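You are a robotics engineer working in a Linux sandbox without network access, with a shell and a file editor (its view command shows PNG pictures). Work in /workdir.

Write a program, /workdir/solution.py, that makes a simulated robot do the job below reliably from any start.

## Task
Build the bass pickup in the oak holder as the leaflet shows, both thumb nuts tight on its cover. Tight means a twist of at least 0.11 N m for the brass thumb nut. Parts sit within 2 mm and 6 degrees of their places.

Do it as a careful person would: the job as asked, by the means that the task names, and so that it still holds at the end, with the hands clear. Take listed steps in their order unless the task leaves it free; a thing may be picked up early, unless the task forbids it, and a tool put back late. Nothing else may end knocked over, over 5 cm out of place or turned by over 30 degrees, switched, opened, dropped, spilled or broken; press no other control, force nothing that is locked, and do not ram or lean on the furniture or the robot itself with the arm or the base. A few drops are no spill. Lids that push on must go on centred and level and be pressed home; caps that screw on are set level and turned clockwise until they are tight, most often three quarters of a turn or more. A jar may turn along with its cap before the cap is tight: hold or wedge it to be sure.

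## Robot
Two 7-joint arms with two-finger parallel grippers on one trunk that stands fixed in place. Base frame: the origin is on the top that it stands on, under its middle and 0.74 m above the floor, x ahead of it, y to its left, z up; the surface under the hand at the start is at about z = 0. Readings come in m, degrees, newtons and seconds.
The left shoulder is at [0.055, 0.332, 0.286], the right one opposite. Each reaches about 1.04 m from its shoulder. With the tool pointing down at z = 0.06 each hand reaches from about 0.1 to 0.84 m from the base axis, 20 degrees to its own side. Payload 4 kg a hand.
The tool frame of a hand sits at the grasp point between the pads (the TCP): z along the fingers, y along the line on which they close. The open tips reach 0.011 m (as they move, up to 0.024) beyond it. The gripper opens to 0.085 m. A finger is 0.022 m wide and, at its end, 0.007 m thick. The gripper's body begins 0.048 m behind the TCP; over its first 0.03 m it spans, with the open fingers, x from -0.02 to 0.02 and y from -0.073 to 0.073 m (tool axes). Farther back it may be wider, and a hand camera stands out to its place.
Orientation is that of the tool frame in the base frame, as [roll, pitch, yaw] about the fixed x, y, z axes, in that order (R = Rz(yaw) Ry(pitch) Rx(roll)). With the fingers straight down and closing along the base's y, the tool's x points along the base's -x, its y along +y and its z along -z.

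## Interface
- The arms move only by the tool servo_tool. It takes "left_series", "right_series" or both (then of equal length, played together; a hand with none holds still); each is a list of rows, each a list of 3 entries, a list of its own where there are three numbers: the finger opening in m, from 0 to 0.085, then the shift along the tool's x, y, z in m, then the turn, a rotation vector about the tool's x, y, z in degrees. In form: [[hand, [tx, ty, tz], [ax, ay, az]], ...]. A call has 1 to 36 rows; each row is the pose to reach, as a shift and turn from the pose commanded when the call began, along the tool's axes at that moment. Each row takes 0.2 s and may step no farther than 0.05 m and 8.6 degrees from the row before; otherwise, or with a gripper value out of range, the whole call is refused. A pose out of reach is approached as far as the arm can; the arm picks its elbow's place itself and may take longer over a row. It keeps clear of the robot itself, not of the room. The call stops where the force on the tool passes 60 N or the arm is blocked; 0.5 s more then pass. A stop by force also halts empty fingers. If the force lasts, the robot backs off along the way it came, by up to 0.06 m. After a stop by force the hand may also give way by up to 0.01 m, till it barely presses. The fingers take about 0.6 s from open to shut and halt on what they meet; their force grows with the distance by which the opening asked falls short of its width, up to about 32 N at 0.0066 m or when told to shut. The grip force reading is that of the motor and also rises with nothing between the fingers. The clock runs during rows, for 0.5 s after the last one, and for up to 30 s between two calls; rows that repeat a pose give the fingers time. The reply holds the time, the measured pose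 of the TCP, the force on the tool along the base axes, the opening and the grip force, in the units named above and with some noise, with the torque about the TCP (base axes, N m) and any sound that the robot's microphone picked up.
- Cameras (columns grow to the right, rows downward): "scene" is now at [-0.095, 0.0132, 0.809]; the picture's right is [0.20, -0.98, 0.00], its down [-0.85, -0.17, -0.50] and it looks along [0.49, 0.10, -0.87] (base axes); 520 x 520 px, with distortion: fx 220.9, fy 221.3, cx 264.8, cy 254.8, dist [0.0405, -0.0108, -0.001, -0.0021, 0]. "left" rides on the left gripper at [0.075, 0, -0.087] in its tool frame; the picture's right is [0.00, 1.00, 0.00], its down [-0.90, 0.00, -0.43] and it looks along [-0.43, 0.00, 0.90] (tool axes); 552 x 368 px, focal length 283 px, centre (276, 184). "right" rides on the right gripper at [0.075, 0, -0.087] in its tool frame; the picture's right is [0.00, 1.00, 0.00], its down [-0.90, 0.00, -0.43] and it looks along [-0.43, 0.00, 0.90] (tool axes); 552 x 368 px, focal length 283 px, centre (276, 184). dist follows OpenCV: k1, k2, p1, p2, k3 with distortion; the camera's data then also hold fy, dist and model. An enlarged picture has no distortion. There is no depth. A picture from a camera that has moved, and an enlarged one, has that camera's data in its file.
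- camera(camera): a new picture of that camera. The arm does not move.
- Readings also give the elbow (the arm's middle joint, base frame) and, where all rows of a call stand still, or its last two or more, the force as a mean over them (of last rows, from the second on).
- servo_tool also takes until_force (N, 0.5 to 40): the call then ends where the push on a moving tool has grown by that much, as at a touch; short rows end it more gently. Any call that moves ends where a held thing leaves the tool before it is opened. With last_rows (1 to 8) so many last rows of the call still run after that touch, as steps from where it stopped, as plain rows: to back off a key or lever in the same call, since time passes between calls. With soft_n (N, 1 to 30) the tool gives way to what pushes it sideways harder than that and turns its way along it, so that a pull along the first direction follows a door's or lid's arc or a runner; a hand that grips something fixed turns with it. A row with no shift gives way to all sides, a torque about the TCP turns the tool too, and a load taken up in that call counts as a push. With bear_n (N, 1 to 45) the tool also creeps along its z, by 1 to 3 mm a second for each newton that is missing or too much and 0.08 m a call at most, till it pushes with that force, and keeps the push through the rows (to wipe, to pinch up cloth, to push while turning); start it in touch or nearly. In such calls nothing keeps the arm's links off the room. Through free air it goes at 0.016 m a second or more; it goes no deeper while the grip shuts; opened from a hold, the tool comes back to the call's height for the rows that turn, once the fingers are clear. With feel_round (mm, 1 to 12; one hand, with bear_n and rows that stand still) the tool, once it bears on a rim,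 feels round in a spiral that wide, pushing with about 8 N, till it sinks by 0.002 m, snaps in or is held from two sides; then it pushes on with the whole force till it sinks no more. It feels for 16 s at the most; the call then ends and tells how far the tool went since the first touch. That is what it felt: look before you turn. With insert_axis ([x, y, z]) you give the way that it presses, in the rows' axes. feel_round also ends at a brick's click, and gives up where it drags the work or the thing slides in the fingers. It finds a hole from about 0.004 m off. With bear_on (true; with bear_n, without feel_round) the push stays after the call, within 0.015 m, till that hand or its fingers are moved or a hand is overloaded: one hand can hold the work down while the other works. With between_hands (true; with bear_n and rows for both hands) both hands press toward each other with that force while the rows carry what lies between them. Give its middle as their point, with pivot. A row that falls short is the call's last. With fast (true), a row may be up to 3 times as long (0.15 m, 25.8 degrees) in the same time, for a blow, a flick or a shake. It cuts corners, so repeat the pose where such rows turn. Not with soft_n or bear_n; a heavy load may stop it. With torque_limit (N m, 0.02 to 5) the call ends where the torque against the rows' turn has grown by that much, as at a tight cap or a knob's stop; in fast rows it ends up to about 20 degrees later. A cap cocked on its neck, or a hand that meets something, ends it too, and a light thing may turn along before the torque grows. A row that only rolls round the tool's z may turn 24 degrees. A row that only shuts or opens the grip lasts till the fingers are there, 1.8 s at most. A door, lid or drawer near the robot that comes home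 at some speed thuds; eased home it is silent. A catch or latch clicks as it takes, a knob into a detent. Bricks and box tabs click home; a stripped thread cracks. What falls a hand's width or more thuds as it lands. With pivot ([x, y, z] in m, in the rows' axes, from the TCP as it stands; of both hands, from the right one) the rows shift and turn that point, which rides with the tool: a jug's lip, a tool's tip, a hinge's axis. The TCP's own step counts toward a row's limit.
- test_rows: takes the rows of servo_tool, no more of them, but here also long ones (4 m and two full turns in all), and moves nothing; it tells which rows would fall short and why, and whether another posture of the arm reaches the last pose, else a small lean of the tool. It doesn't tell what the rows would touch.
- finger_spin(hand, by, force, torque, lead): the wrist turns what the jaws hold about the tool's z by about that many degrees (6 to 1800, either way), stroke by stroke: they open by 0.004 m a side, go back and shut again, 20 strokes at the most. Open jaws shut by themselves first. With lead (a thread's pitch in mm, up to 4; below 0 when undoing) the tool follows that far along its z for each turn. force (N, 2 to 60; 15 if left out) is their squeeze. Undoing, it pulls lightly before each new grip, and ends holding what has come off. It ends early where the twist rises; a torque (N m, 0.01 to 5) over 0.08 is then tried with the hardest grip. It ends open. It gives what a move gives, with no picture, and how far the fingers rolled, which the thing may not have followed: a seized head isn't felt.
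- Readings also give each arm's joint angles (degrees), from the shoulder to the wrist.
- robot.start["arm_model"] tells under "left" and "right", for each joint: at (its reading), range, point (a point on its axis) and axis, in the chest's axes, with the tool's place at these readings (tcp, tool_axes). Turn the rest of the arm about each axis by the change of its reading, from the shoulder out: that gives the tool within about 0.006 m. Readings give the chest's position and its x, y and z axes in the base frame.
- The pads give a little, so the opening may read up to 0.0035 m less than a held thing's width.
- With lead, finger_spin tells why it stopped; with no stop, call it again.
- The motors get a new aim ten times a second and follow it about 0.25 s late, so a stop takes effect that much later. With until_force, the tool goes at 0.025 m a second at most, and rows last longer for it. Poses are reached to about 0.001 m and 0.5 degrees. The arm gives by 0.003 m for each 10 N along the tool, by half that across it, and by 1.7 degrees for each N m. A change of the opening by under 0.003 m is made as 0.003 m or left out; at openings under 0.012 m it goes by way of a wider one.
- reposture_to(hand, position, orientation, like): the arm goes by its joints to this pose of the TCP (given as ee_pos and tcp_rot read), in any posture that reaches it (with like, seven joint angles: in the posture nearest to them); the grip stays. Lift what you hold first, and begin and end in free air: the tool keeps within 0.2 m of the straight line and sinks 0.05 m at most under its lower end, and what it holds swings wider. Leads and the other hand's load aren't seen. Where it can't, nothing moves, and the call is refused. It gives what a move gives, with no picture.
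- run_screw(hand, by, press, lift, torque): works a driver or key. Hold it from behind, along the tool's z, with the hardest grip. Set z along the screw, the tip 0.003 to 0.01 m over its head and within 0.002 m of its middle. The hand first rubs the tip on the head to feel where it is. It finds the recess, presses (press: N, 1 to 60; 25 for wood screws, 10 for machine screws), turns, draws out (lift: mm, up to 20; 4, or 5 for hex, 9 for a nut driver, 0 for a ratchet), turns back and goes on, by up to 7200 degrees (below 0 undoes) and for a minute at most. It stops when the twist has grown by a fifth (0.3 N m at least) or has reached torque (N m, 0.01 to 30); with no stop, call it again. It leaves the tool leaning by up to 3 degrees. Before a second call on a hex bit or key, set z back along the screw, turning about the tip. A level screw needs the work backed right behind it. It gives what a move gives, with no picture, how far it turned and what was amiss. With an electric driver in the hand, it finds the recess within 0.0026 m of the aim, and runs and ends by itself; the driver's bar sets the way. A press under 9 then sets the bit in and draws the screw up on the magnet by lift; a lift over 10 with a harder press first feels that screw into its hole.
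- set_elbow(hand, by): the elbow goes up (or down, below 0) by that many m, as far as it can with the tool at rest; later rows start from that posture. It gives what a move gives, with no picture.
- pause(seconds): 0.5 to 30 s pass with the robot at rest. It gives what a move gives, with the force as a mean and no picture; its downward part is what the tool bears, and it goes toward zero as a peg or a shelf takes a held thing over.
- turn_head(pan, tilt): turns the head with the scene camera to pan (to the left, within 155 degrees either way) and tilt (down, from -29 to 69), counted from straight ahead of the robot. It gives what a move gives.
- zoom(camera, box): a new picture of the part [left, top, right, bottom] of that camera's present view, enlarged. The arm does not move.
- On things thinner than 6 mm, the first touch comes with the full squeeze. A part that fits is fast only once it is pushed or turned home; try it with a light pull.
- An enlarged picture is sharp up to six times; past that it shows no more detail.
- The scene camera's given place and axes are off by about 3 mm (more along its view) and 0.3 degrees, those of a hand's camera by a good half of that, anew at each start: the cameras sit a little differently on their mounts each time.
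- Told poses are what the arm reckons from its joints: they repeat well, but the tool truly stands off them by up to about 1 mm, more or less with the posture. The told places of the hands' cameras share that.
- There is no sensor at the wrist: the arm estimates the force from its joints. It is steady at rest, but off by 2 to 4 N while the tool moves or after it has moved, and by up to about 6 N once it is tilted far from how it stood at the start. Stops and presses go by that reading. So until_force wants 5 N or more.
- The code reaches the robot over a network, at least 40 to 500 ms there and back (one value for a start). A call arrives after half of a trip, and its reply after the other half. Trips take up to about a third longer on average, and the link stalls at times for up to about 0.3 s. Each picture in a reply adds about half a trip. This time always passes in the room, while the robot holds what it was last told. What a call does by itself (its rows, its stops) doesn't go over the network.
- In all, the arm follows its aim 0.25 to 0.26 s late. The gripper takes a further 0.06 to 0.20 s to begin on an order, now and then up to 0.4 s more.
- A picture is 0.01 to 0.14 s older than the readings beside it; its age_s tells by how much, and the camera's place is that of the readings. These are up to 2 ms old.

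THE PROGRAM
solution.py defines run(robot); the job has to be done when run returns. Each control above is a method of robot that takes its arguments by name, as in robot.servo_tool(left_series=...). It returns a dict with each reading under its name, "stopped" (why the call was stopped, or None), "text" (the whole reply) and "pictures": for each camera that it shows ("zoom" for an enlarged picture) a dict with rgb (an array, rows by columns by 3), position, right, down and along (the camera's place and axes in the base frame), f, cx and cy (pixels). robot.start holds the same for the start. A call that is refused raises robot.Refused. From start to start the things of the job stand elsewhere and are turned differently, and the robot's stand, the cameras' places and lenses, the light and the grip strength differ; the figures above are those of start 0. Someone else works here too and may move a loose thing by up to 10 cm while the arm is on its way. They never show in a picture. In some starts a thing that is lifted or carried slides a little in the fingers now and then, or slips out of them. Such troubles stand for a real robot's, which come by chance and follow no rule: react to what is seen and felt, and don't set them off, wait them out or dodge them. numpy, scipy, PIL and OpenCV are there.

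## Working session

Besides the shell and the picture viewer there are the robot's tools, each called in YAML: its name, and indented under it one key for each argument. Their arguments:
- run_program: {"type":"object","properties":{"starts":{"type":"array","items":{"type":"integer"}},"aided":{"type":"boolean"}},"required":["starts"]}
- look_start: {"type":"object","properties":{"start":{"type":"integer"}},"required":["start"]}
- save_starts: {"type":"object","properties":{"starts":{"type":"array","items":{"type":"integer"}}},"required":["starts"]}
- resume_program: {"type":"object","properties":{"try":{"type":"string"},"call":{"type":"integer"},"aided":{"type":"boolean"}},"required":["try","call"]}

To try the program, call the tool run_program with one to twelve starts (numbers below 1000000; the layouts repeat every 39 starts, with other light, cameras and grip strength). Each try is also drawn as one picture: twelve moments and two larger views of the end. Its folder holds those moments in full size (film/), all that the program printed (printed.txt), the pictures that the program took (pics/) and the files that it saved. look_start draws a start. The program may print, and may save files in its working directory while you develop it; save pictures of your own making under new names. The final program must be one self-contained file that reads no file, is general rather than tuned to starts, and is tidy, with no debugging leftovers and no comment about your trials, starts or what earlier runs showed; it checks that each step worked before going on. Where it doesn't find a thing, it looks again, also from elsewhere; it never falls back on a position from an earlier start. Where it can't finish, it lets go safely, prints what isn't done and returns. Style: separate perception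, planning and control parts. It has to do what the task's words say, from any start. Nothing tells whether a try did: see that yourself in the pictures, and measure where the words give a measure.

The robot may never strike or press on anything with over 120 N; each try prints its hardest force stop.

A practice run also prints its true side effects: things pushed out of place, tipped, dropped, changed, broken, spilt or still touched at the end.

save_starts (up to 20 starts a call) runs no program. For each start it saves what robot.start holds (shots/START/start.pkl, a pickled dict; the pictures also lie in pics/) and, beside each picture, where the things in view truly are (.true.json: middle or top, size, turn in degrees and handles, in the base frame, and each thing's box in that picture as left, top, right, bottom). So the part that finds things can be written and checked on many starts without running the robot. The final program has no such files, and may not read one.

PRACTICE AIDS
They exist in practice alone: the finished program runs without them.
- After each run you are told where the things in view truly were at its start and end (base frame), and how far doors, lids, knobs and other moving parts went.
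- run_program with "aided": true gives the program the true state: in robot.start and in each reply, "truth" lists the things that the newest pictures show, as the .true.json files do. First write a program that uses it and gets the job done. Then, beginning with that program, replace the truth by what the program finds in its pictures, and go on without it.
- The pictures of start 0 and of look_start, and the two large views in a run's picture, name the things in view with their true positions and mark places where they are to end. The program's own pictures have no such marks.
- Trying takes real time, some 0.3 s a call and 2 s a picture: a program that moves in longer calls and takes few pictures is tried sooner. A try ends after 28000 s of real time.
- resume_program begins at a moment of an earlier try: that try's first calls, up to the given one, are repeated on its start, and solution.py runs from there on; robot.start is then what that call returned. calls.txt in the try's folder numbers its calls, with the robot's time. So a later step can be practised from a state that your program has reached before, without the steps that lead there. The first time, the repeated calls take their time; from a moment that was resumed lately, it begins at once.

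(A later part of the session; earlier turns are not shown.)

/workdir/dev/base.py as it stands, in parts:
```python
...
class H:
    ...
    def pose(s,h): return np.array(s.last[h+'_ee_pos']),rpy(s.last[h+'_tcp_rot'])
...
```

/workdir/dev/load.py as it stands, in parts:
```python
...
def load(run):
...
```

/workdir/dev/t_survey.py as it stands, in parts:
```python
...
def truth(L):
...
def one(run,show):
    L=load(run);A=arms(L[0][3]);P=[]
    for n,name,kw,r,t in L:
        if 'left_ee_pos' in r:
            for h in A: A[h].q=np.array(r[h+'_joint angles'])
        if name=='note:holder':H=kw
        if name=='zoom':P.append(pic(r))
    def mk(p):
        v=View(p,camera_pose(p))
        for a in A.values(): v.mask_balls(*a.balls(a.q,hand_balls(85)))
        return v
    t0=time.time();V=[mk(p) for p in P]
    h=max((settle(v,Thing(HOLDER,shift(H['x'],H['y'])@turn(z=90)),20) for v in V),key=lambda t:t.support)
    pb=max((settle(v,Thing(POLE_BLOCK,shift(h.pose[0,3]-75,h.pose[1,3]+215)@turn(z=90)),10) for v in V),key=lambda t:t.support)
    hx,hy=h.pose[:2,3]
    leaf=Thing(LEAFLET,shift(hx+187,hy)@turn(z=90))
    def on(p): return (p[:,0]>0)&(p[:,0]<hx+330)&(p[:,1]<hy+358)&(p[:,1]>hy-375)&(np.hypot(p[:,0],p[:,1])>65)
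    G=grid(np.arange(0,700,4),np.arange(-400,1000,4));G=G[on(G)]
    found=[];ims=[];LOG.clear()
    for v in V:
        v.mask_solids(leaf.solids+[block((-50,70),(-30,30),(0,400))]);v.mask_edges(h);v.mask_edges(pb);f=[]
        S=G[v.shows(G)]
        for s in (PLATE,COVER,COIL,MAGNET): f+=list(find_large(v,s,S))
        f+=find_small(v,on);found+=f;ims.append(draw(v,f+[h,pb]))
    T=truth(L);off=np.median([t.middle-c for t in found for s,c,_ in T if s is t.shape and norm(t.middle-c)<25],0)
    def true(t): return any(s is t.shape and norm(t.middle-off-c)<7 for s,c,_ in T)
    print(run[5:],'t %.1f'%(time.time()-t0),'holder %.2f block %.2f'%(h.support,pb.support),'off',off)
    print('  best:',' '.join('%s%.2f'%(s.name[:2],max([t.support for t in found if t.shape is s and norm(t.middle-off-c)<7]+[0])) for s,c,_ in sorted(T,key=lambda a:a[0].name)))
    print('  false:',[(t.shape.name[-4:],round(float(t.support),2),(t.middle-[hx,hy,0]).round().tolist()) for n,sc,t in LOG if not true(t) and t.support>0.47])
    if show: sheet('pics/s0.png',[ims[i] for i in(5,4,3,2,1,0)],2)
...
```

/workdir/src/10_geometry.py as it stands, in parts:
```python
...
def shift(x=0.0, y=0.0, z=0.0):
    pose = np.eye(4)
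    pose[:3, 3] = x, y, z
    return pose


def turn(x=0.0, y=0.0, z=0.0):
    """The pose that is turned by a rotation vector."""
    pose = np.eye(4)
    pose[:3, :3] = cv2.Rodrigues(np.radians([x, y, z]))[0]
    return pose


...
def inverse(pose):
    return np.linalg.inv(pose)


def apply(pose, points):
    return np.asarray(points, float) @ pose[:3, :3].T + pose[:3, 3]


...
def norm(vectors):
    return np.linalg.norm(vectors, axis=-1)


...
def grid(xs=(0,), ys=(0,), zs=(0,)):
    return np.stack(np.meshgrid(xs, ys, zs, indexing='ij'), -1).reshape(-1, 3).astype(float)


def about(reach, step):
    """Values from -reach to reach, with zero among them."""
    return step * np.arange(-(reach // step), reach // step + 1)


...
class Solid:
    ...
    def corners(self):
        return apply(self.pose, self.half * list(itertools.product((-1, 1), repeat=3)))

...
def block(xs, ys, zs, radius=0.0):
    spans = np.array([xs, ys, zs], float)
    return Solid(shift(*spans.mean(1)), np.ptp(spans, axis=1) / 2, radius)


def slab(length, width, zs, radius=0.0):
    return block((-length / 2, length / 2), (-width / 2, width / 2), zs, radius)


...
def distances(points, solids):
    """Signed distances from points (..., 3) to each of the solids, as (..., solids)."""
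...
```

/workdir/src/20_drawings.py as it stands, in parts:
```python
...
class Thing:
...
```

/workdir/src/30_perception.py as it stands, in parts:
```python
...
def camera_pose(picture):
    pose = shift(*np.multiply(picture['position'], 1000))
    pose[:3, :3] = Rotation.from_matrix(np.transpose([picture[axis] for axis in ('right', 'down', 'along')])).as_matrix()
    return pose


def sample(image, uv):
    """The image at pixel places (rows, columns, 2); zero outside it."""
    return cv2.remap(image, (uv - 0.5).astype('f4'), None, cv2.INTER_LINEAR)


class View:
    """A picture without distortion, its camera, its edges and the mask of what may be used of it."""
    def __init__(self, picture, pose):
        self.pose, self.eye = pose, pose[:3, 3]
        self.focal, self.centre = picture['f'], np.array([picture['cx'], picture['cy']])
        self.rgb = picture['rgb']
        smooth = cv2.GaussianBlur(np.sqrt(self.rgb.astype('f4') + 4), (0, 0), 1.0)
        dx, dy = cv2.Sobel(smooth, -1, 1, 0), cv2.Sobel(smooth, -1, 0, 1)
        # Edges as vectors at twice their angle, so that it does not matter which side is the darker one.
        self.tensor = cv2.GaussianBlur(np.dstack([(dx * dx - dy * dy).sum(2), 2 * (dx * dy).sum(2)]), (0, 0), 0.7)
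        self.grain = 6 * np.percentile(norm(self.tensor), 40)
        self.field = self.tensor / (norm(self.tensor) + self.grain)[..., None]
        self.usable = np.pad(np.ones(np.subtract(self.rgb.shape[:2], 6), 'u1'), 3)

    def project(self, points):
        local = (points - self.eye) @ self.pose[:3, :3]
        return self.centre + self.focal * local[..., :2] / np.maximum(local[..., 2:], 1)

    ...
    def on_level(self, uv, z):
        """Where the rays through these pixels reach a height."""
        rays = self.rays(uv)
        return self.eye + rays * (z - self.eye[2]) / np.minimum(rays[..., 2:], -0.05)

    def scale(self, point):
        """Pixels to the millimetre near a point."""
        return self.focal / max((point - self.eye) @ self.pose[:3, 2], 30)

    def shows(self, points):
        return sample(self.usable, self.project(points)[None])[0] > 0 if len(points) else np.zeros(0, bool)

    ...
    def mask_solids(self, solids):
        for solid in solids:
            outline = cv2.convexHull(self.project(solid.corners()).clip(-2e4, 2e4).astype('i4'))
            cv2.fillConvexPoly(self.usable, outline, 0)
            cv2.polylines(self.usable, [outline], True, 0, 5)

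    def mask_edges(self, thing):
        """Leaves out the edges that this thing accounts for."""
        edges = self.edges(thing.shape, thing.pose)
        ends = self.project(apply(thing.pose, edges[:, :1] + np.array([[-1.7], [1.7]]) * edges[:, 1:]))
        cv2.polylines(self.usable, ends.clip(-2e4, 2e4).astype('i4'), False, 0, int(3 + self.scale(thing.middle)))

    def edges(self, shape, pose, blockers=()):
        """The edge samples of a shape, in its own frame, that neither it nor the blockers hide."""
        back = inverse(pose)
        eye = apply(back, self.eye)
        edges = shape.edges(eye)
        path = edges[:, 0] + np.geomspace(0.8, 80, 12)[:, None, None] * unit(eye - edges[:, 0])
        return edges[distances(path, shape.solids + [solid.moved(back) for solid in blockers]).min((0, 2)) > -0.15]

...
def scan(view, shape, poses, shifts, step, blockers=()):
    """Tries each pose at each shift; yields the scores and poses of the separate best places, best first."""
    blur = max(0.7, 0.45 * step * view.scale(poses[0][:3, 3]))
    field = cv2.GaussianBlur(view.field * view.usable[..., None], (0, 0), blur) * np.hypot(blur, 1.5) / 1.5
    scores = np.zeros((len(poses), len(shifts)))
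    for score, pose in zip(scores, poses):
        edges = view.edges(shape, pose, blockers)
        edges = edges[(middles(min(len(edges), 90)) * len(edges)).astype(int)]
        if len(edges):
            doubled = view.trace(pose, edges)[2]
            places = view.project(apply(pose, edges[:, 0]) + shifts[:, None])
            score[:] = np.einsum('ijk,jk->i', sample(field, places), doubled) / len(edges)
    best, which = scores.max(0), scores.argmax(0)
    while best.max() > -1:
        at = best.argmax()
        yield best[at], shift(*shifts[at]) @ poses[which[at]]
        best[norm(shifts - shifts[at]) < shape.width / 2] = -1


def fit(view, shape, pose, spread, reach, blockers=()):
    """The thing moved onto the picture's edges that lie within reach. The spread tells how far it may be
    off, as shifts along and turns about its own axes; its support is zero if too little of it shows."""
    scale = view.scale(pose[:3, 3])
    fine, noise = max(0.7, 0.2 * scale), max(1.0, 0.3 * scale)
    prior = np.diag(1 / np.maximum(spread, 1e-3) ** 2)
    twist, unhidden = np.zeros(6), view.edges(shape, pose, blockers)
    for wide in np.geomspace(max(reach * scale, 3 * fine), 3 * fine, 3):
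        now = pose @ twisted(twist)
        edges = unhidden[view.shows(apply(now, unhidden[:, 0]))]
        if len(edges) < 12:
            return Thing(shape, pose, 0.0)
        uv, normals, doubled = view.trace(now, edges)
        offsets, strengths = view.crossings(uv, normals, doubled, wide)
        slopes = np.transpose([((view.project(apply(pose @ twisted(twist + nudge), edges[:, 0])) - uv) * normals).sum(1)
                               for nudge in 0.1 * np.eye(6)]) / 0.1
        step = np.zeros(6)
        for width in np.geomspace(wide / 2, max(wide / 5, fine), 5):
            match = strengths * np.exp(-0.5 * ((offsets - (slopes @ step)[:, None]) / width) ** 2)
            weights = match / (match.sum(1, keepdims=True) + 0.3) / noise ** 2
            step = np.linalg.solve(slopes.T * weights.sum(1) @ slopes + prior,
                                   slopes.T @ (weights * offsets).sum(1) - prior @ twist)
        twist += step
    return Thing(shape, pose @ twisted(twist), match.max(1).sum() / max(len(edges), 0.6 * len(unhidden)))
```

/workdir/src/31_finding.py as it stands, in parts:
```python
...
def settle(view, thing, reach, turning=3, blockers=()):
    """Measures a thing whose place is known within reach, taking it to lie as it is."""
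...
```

View /workdir/pics/s0.png

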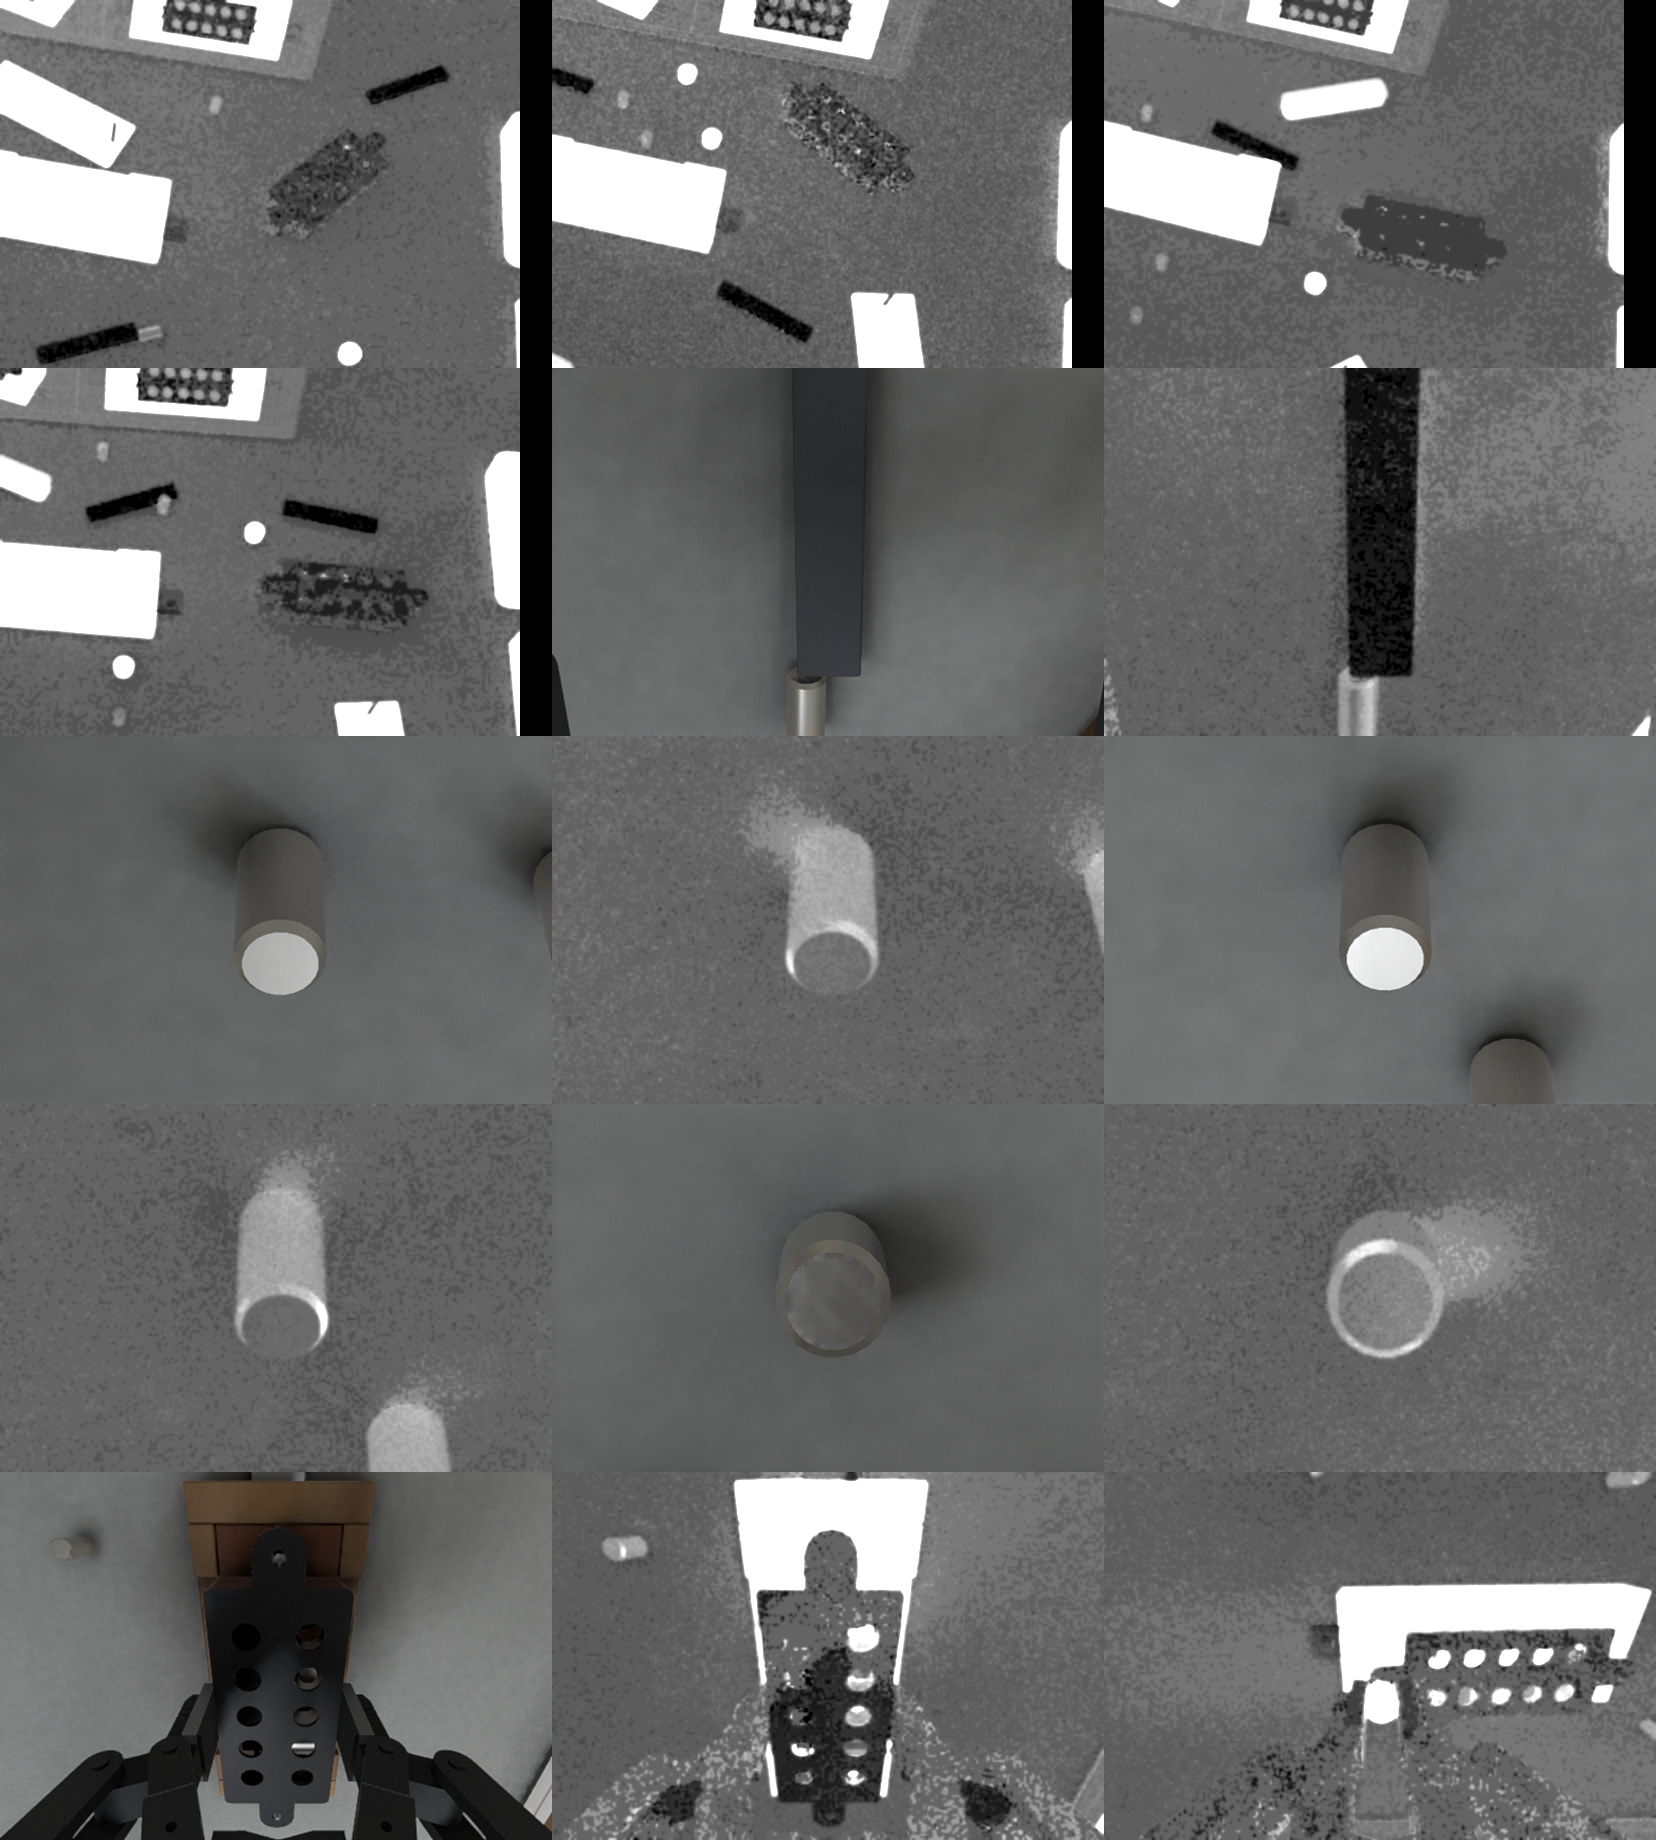

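```bash
cd /workdir && cat > /tmp/a.py <<'E'
exec(open('/workdir/dev/t_survey.py').read().split('def one')[0])
np.set_printoptions(precision=2)
S={}
def col(rgb):
    l=np.log(cv2.GaussianBlur(rgb.astype('f4'),(0,0),1.0)+10);c=np.dstack([l[...,1],l[...,0]-l[...,2],l[...,0]-l[...,1]]);return c
for run in sorted(glob.glob('runs/01[12]_*')):
    L=load(run);P=[pic(r) for n,name,kw,r,t in L if name=='zoom'];V=[View(p,camera_pose(p)) for p in P]
    H=[kw for n,name,kw,r,t in L if name=='note:holder'][0]
    h=max((settle(v,Thing(HOLDER,shift(H['x'],H['y'])@turn(z=90)),20) for v in V),key=lambda t:t.support)
    off=h.pose[:3,3]-[334,round((h.pose[1,3]-77)/50)*50+77,0];b=np.median(col(V[2].rgb).reshape(-1,3),0)
    for sh,c,th in truth(L)+[(HOLDER,h.middle-off,{'yaw':90,'tilt':0})]:
        c=c+off;v=max(V,key=lambda v:v.scale(c)*v.shows(c+grid((-35,35),(-35,35))).all())
        if sh is POLE: pts=c[None]+grid((-1,1),(-1,1),(-4,0,4))
        else:
            t=settle(v,Thing(sh,shift(*c[:2])@turn(z=th['yaw'])),4,90 if not sh.round else 0)
            if t.support<.4: continue
            pts=apply(t.pose,grid(np.linspace(-.33,.33,9)*sh.length,np.linspace(-.33,.33,4)*sh.width,[sh.height if sh is not PLATE else 4]))
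        S.setdefault(sh.name,[]).append(np.median(sample(col(v.rgb),v.project(pts)[None])[0],0)-b)
for k,v in S.items(): print(k,len(v),np.percentile(v,[0,5,50,95,100],axis=0).T.round(2).tolist())
E
python3 /tmp/a.py; python3 - <<'E'
import pickle,numpy as np
for s in range(0,39,2):
    p=pickle.load(open(f'/workdir/shots/{s}/start.pkl','rb'))['pictures']
    print(np.median(p['scene']['rgb'][200:340,200:400].reshape(-1,3),0),np.median(p['right']['rgb'][:150].reshape(-1,3),0),end=' | ')
E
```

```text
base plate 18 [[-0.76, -0.71, -0.6, -0.53, -0.53], [0.47, 0.49, 0.56, 0.69, 0.71], [0.33, 0.34, 0.38, 0.43, 0.43]]
magnet 35 [[-0.59, -0.58, -0.51, -0.47, -0.46], [-0.11, -0.1, -0.09, -0.07, -0.07], [-0.04, -0.03, -0.02, -0.01, -0.01]]
coil 32 [[0.08, 0.17, 0.25, 0.32, 0.34], [0.16, 0.16, 0.19, 0.21, 0.21], [0.04, 0.04, 0.05, 0.06, 0.06]]
pole 173 [[-0.45, -0.32, -0.19, 0.3, 0.71], [-0.07, -0.02, 0.07, 0.08, 0.08], [-0.02, 0.0, 0.02, 0.03, 0.03]]
cover 17 [[-1.09, -1.08, -0.86, -0.74, -0.71], [-0.05, -0.05, -0.04, -0.02, -0.02], [-0.01, -0.01, -0.01, 0.0, 0.01]]
holder 18 [[-0.34, -0.33, -0.28, -0.27, -0.26], [0.56, 0.56, 0.58, 0.61, 0.62], [0.25, 0.25, 0.26, 0.27, 0.28]]
thumb nut 26 [[-0.33, -0.32, -0.19, 0.04, 0.17], [0.93, 0.95, 0.98, 1.03, 1.03], [0.19, 0.21, 0.23, 0.24, 0.24]]
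[113. 114. 114.] [119. 116. 115.] | [103.  99.  95.] [104.  97.  92.] | [122. 116. 112.] [137. 129. 121.] | [108. 105. 100.] [111. 102.  96.] | [124. 118. 118.] [126. 122. 123.] | [111. 104.  95.] [129. 119. 107.] | [139. 132. 128.] [121. 103.  92.] | [143. 133. 120.] [148. 136. 124.] | [99. 96. 94.] [109. 104. 102.] | [ 97. 100. 100.] [109. 106. 106.] | [104.  98.  93.] [126. 112. 107.] | [107.  103.5  99. ] [137. 127. 121.] | [140. 136. 135.] [135. 130. 127.] | [139. 140. 141.] [144. 124. 114.] | [102.  98.  91.] [116. 108.  98.] | [107. 106. 102.] [92. 84. 81.] | [106. 106. 105.] [113. 108. 107.] | [142. 132. 121.] [157. 136. 121.] | [118. 112. 106.] [140. 131. 126.] | [101. 101.  96.] [125. 119. 116.] | 
```

```bash
cd /workdir && cat > src/31_finding.py <<'E'
# ======================================================================================
# Perception: finding things on the bench
# ======================================================================================

# Least and greatest brightness, warmth (red over blue) and redness (red over green), against the bench.
TINTS = {HOLDER: ((-1.2, 0.35, 0.14), (0.3, 0.9, 0.36)),
         PLATE: ((-1.7, 0.25, 0.2), (0.3, 1.2, 0.8)),
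         COVER: ((-3.0, -0.2, -0.1), (-0.3, 0.1, 0.08)),
         COIL: ((-0.6, 0.1, -0.02), (0.9, 0.42, 0.14)),
         MAGNET: ((-1.5, -0.3, -0.1), (0.1, -0.03, 0.04)),
         NUT: ((-1.2, 0.72, 0.08), (0.8, 1.8, 0.33)),
         POLE: ((-0.9, 0.038, -0.02), (1.2, 0.14, 0.07))}
SURE = 0.42  # the support from which a thing counts as seen


def attitudes(shape):
    """The ways in which a thing rests on a level surface, the usual one first."""
    on_side = shift(z=shape.width / 2) @ turn(x=90) @ shift(z=-shape.height / 2)
    return [np.eye(4), on_side] if shape.round else [np.eye(4)]


def flat_spread(pose):
    """The spread of a thing that may slide and swivel, but neither rise nor tip."""
    upright = abs(pose[2, :3]) > 0.7
    return np.r_[5 * ~upright, 5 * upright]


def settle(view, thing, reach, turning=0.0, blockers=()):
    """Measures a thing whose place is known to within a reach and a turn about the vertical."""
    step = max(0.8, reach / 8)
    middle = shift(*thing.middle)
    poses = [middle @ turn(z=angle) @ inverse(middle) @ thing.pose
             for angle in about(turning, np.degrees(3 * step / max(thing.shape.length, 20)))]
    pose = scan(view, thing.shape, poses, grid(about(reach, step), about(reach, step)), step, blockers)
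    return fit(view, thing.shape, pose, flat_spread(pose), 1.5 * step, blockers)


def levels(view, pixel, rise, solids):
    """The heights of the surfaces on which a thing whose middle shows at this pixel could rest."""
    tops = np.array([0] + sorted({round(solid.corners()[:, 2].max()) for solid in solids if min(solid.half[:2]) > 3}))
    middles_ = np.array([view.on_level(pixel, top + rise) for top in tops])
    solids = list(solids) + [slab(9000, 9000, (-50, 0))]
    borne = distances(middles_ - [0, 0, rise + 1], solids).min(1) < 0
    return tops[borne & (distances(middles_, solids).min(1) > 1)]


def find(view, shape, on_bench, solids=()):
    """Things of one shape: patches of its colour are tried against its edges. The solids may bear or hide them."""
    alike = cv2.inRange(view.tints(), *TINTS[shape]) // 255 * view.usable
    step = np.clip(shape.length / 25, 1.0, 4.0)
    found = []
    for _ in range(KIT.get(shape, 1) + 8):
        likeness = cv2.GaussianBlur(alike.astype('f4'), (0, 0), 0.22 * min(shape.width, 30) * view.bench_scale())
        patches, _ = ndimage.label(likeness > 0.3)
        if likeness.max() < 0.5:
            break
        patch = patches == patches.flat[likeness.argmax()]
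        pixels = np.argwhere(patch)[:, ::-1] + 0.5
        tries = [Thing(shape, np.eye(4), 0.0)]
        area = len(pixels) / view.bench_scale() ** 2
        if area > 0.25 * shape.length * shape.width and on_bench(view.on_level(pixels, shape.height / 2)).mean() > 0.5:
            for attitude in attitudes(shape):
                rise = Thing(shape, attitude).middle[2]
                for level in levels(view, pixels.mean(0), rise, solids) if shape.round else [0]:
                    spots = np.unique((view.on_level(pixels, level + rise) / step).round(), axis=0) * step * [1, 1, 0]
                    spin = 180 if shape.round and attitude[2, 2] > 0.9 else 12 if shape.round else 6
                    poses = [shift(*spots.mean(0)[:2], level) @ turn(z=angle) @ attitude for angle in range(0, 180, spin)]
                    pose = scan(view, shape, poses, spots - spots.mean(0), step)
                    tries.append(settle(view, Thing(shape, pose), step, spin % 180 / 2, solids))
        best = max(tries, key=lambda thing: thing.support)
        LOG.append((shape.name, [t.support for t in tries], best))
        if best.support > SURE:
            found.append(best)
            view.mask_solids(best.solids)
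            alike *= view.usable
        else:
            alike[patch] = 0
    return found


LOG = []
E
python3 - <<'E'
s=open('/workdir/src/30_perception.py').read()
s=s.replace('''        smooth = cv2.GaussianBlur(np.sqrt(self.rgb.astype('f4') + 4), (0, 0), 1.0)
''','''        smooth = cv2.GaussianBlur(np.sqrt(self.rgb.astype('f4') + 8), (0, 0), 1.0)
        smooth = np.dstack([smooth.mean(2), 1.5 * (smooth[..., 0] - smooth[..., 2])])
''')
s=s.replace('''    def project(self, points):''','''    def tints(self):
        """Brightness, warmth and redness of each pixel, as logarithms of their ratios to the bench's."""
        red, green, blue = cv2.split(np.log(cv2.GaussianBlur(self.rgb.astype('f4'), (0, 0), 1.2) + 10))
        tints = np.dstack([green, red - blue, red - green])
        grey = tints[::3, ::3][(abs(red - blue - 0.07) + (green < np.median(green) - 0.5))[::3, ::3] < 0.2]
        return tints - np.median(grey, 0) if len(grey) else tints

    def project(self, points):''')
s=s.replace('''    def shows(self, points):''','''    def bench_scale(self):
        return self.scale(self.on_level(np.array(self.usable.shape[::-1]) / 2, 10))

    def shows(self, points):''')
s=s.replace('''    """Tries each pose at each shift; yields the scores and poses of the separate best places, best first."""''','''    """Tries each pose at each shift, a step apart, and gives the one that best suits the picture's edges."""''')
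s=s[:s.index('    best, which = scores')]+'''    which, where = np.unravel_index(scores.argmax(), scores.shape)
    return shift(*shifts[where]) @ poses[which]
'''+s[s.index('\n\ndef fit('):]
open('/workdir/src/30_perception.py','w').write(s)
s=open('/workdir/dev/t_survey.py').read()
s=s.replace('''        S=G[v.shows(G)]
        for s in (PLATE,COVER,COIL,MAGNET): f+=list(find_large(v,s,S))
        f+=find_small(v,on);found+=f''','''        for s in KIT: f+=find(v,s,on,[x for t in f+[h,pb] for x in t.solids])
        found+=f''').replace("block((-50,70),(-30,30),(0,400))]);v.mask_edges(h);v.mask_edges(pb)","block((-50,90),(-30,30),(0,60))]);v.mask_solids(h.solids)")
s=s.replace("if not true(t) and t.support>0.47","if not true(t) and t.support>0.35").replace("'%s%.2f'%(s.name[:2],max([t.support for t in found if t.shape is s and norm(t.middle-off-c)<7]+[0]))","'%s%d%s'%(s.name[:1],100*max([t.support for n,sc,t in LOG if t.shape is s and norm(t.middle-off-c)<7]+[0]),'L'*sum(t.pose[2,2]<.5 for t in found if t.shape is s and norm(t.middle-off-c)<7)+'T'*(th['tilt']>20))")
open('/workdir/dev/t_survey.py','w').write(s)
E
python3 dev/t_survey.py
```

```text
011_start0 t 4.6 holder 0.78 block 0.62 off [-5.5 -0.4 -0.5]Traceback (most recent call last):
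  File "/workdir/dev/t_survey.py", line 43, in <module>
    for r in (sorted(glob.glob('runs/01[12]_*')) if len(sys.argv)<2 else [glob.glob('runs/01[12]_start'+a)[0] for a in sys.argv[1:]]): one(r,len(sys.argv)>1)
                                                                                                                                       ~~~^^^^^^^^^^^^^^^^^^^
  File "/workdir/dev/t_survey.py", line 40, in one
    print('  best:',' '.join('%s%d%s'%(s.name[:1],100*max([t.support for n,sc,t in LOG if t.shape is s and norm(t.middle-off-c)<7]+[0]),'L'*sum(t.pose[2,2]<.5 for t in found if t.shape is s and norm(t.middle-off-c)<7)+'T'*(th['tilt']>20)) for s,c,_ in sorted(T,key=lambda a:a[0].name)))
                    ~~~~~~~~^^^^^^^^^^^^^^^^^^^^^^^^^^^^^^^^^^^^^^^^^^^^^^^^^^^^^^^^^^^^^^^^^^^^^^^^^^^^^^^^^^^^^^^^^^^^^^^^^^^^^^^^^^^^^^^^^^^^^^^^^^^^^^^^^^^^^^^^^^^^^^^^^^^^^^^^^^^^^^^^^^^^^^^^^^^^^^^^^^^^^^^^^^^^^^^^^^^^^^^^^^^^^^^^^^^^^^^^^^^^^^^^^^^^^^^^^^^^^^^^^^^^^^^^^^^^^^^^^
  File "/workdir/dev/t_survey.py", line 40, in <genexpr>
    print('  best:',' '.join('%s%d%s'%(s.name[:1],100*max([t.support for n,sc,t in LOG if t.shape is s and norm(t.middle-off-c)<7]+[0]),'L'*sum(t.pose[2,2]<.5 for t in found if t.shape is s and norm(t.middle-off-c)<7)+'T'*(th['tilt']>20)) for s,c,_ in sorted(T,key=lambda a:a[0].name)))
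                                                                                                                                                                                                                               ^^
NameError: name 'th' is not defined. Did you mean: 'tp'?
```

```bash
cd /workdir && sed -i 's/for s,c,_ in sorted(T,key/for s,c,th in sorted(T,key/' dev/t_survey.py && python3 dev/t_survey.py 2>&1 | cut -c1-250
```

```text
011_start0 t 4.7 holder 0.78 block 0.62 off [-5.5 -0.4 -0.5]
  best: b51 c63 c58 c81 m79 m88 p58 p35T p52 p52 p49 p58 p57 p51 p0 p57
  false: [('gnet', 0.45, [45.0, -237.0, 3.0]), (' nut', 0.65, [-91.0, -261.0, 6.0]), (' nut', 0.65, [-188.0, 222.0, 6.0]), (' nut', 0.62, [-91.0, -261.0, 6.0]), (' nut', 0.62, [-187.0, 222.0, 6.0])]
011_start16 t 4.7 holder 0.75 block 0.63 off [ 1.6 -1.2 -0.5]
  best: b58 c60 c63 c85 m66 m83 p59 p58 p59 p55 p58 p61 p51 p49 p53 p58 t62L t66
  false: []
011_start2 t 5.7 holder 0.78 block 0.60 off [-5.  -1.9 -0.5]
  best: b53 c64 c60 c86 m58 m88 p58 p64 p51 p54 p49 p42LT p51 p57 p57 p47 t68
  false: [(' nut', 0.66, [-117.0, 106.0, 6.0]), (' nut', 0.64, [-117.0, 106.0, 6.0]), ('pole', 0.36, [250.0, 241.0, 5.0])]
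011_start27 t 4.6 holder 0.77 block 0.14 off [-9.4  0.3 -0.5]
  best: b55 c63 c58 c83 m0 m88 p54 p0 p53 p0 p0 p0 p0 p60 p64 p55 t78 t68
  false: [('pole', 0.4, [8.0, -96.0, 5.0]), ('pole', 0.39, [9.0, -95.0, 5.0]), ('pole', 0.43, [8.0, -95.0, 5.0])]
011_start4 t 4.5 holder 0.61 block 0.63 off [ 2.4 -0.3 -0.5]
  best: b56 c70 c66 c0 m94 m90 p61 p54 p57 p62 p61 p60 p61 t73 t68
  false: []
011_start5 t 4.5 holder 0.76 block 0.63 off [ 1.  -7.5 -0.5]
  best: b57 c57 c60 c87 m85 m81 p53 p52 p50 p51 p45 p50 p50 p0 p47 p50
  false: [(' nut', 0.64, [78.0, -72.0, 6.0]), (' nut', 0.65, [145.0, -36.0, 6.0]), (' nut', 0.67, [78.0, -72.0, 6.0]), (' nut', 0.63, [145.0, -36.0, 6.0]), (' nut', 0.64, [145.0, -36.0, 6.0]), (' nut', 0.59, [78.0, -72.0, 6.0])]
012_start1 t 4.8 holder 0.79 block 0.60 off [-3.9  1.1 -0.5]
  best: b60 c54 c61 c88 m79 m83 p57 p55 p52 p54 p59 p51 p50 p57 p58 p54 t0 t65
  false: [('gnet', 0.36, [-313.0, 235.0, 3.0])]
012_start10 t 5.2 holder 0.68 block 0.50 off [-0.4 -7.6 -0.4]
  best: b48 c70 c70 c80 m85 m83 p52 p56 p56 p48 p52 p53 p51 p50 p53 p0 t67
  false: [(' nut', 0.67, [92.0, 218.0, 6.0]), (' nut', 0.66, [92.0, 218.0, 6.0]), ('pole', 0.42, [76.0, 277.0, 5.0])]
012_start11 t 6.2 holder 0.63 block 0.63 off [ 2.5 -2.4 -0.5]
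  best: b55 c63 c86 m93 m85 p53 p58 p50L p61 p60 p59 p47 p55 p56 p53 t67 t65
  false: [('gnet', 0.39, [100.0, -23.0, 3.0])]
012_start12 t 5.4 holder 0.74 block 0.71 off [-1.2 -1.8 -0.4]
  best: b62 c39 c67 c90 m83 m86 p61 p59 p54 p58 p54 p59 p59 p40T p0 t67 t91
  false: [('pole', 0.41, [110.0, 67.0, 9.0])]
012_start13 t 4.6 holder 0.79 block 0.64 off [-1.7  3.7 -0.5]
  best: b62 c69 c65 c86 m85 m84 p64 p57 p61 p58 p49 p65 p50 p56 p53 p54 t70
  false: [(' nut', 0.69, [-135.0, -94.0, 6.0]), (' nut', 0.67, [-135.0, -94.0, 6.0])]
012_start14 t 5.3 holder 0.79 block 0.62 off [-10.3  -4.2  -0.5]
  best: b64 c62 c63 c79 m51 m86 p56 p65 p62 p56 p52 p49 p55 p52 p52 p60 t68 t68
  false: [('gnet', 0.37, [-312.0, 248.0, 3.0])]
012_start15 t 5.8 holder 0.80 block 0.62 off [-0.6 -1.5 -0.5]
  best: b57 c69 c80 c89 m78 m82 p53 p58 p49 p55 p56 p60 p64 p53 p48 p56 t63 t69L
  false: []
012_start3 t 5.0 holder 0.73 block 0.62 off [ 5.  -9.1 -0.5]
  best: b57 c64 c62 c83 m77 m89 p55 p58 p59 p53 p59 p64 p66 p53 p65 p62 t66
  false: []
012_start6 t 5.4 holder 0.71 block 0.65 off [-8.7 -1.9 -0.5]
  best: b60 c66 c0 c88 m85 m82 p51 p56 p52 p55 p52 p54 p55 p44 p52 p42 t64 t71
  false: [('gnet', 0.36, [-313.0, 143.0, 3.0]), ('pole', 0.37, [300.0, 253.0, 5.0]), ('pole', 0.36, [277.0, 246.0, 5.0])]
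012_start7 t 5.3 holder 0.71 block 0.70 off [-1.6 -3.8 -0.5]
  best: b59 c65 c0 c87 m68 m86 p54 p66 p59 p56 p55 p57 p54 p57 t64 t76
  false: [('pole', 0.38, [-134.0, 69.0, 10.0]), ('pole', 0.36, [-134.0, 69.0, 10.0])]
012_start8 t 5.1 holder 0.75 block 0.59 off [-1.4 -4.6 -0.5]
  best: b54 c49 c0 c84 m83 m79 p52 p0 p55 p53 p57 p58 p0 p52 p0 p0
  false: [('pole', 0.38, [3.0, -107.0, 5.0])]
012_start9 t 4.8 holder 0.75 block 0.53 off [ 3.6  1.4 -0.2]
  best: b55 c59 c62 c84 m74 m76 p50L p35 p57 p56 p0 p0 p50 p55 p54 t65 t68
  false: [('gnet', 0.36, [88.0, -31.0, 3.0])]
```

```bash
cd /workdir && sed -i 's/    if show: sheet.*/    if show:\n        for im,v in zip(ims,V):\n            for s,c,th in T:\n                if not any(t.shape is s and norm(t.middle-off-c)<7 for t in found): cv2.circle(im,tuple(v.project(c+off).astype(int).tolist()),22,(255,0,0),1)\n        ALL.extend(ims[i] for i in(5,3,1))\nALL=[]/' dev/t_survey.py && echo "if ALL: sheet('pics/s0.png',ALL,3)" >> dev/t_survey.py && python3 dev/t_survey.py 27 8 9 >/dev/null
```

```text
(no output)
```

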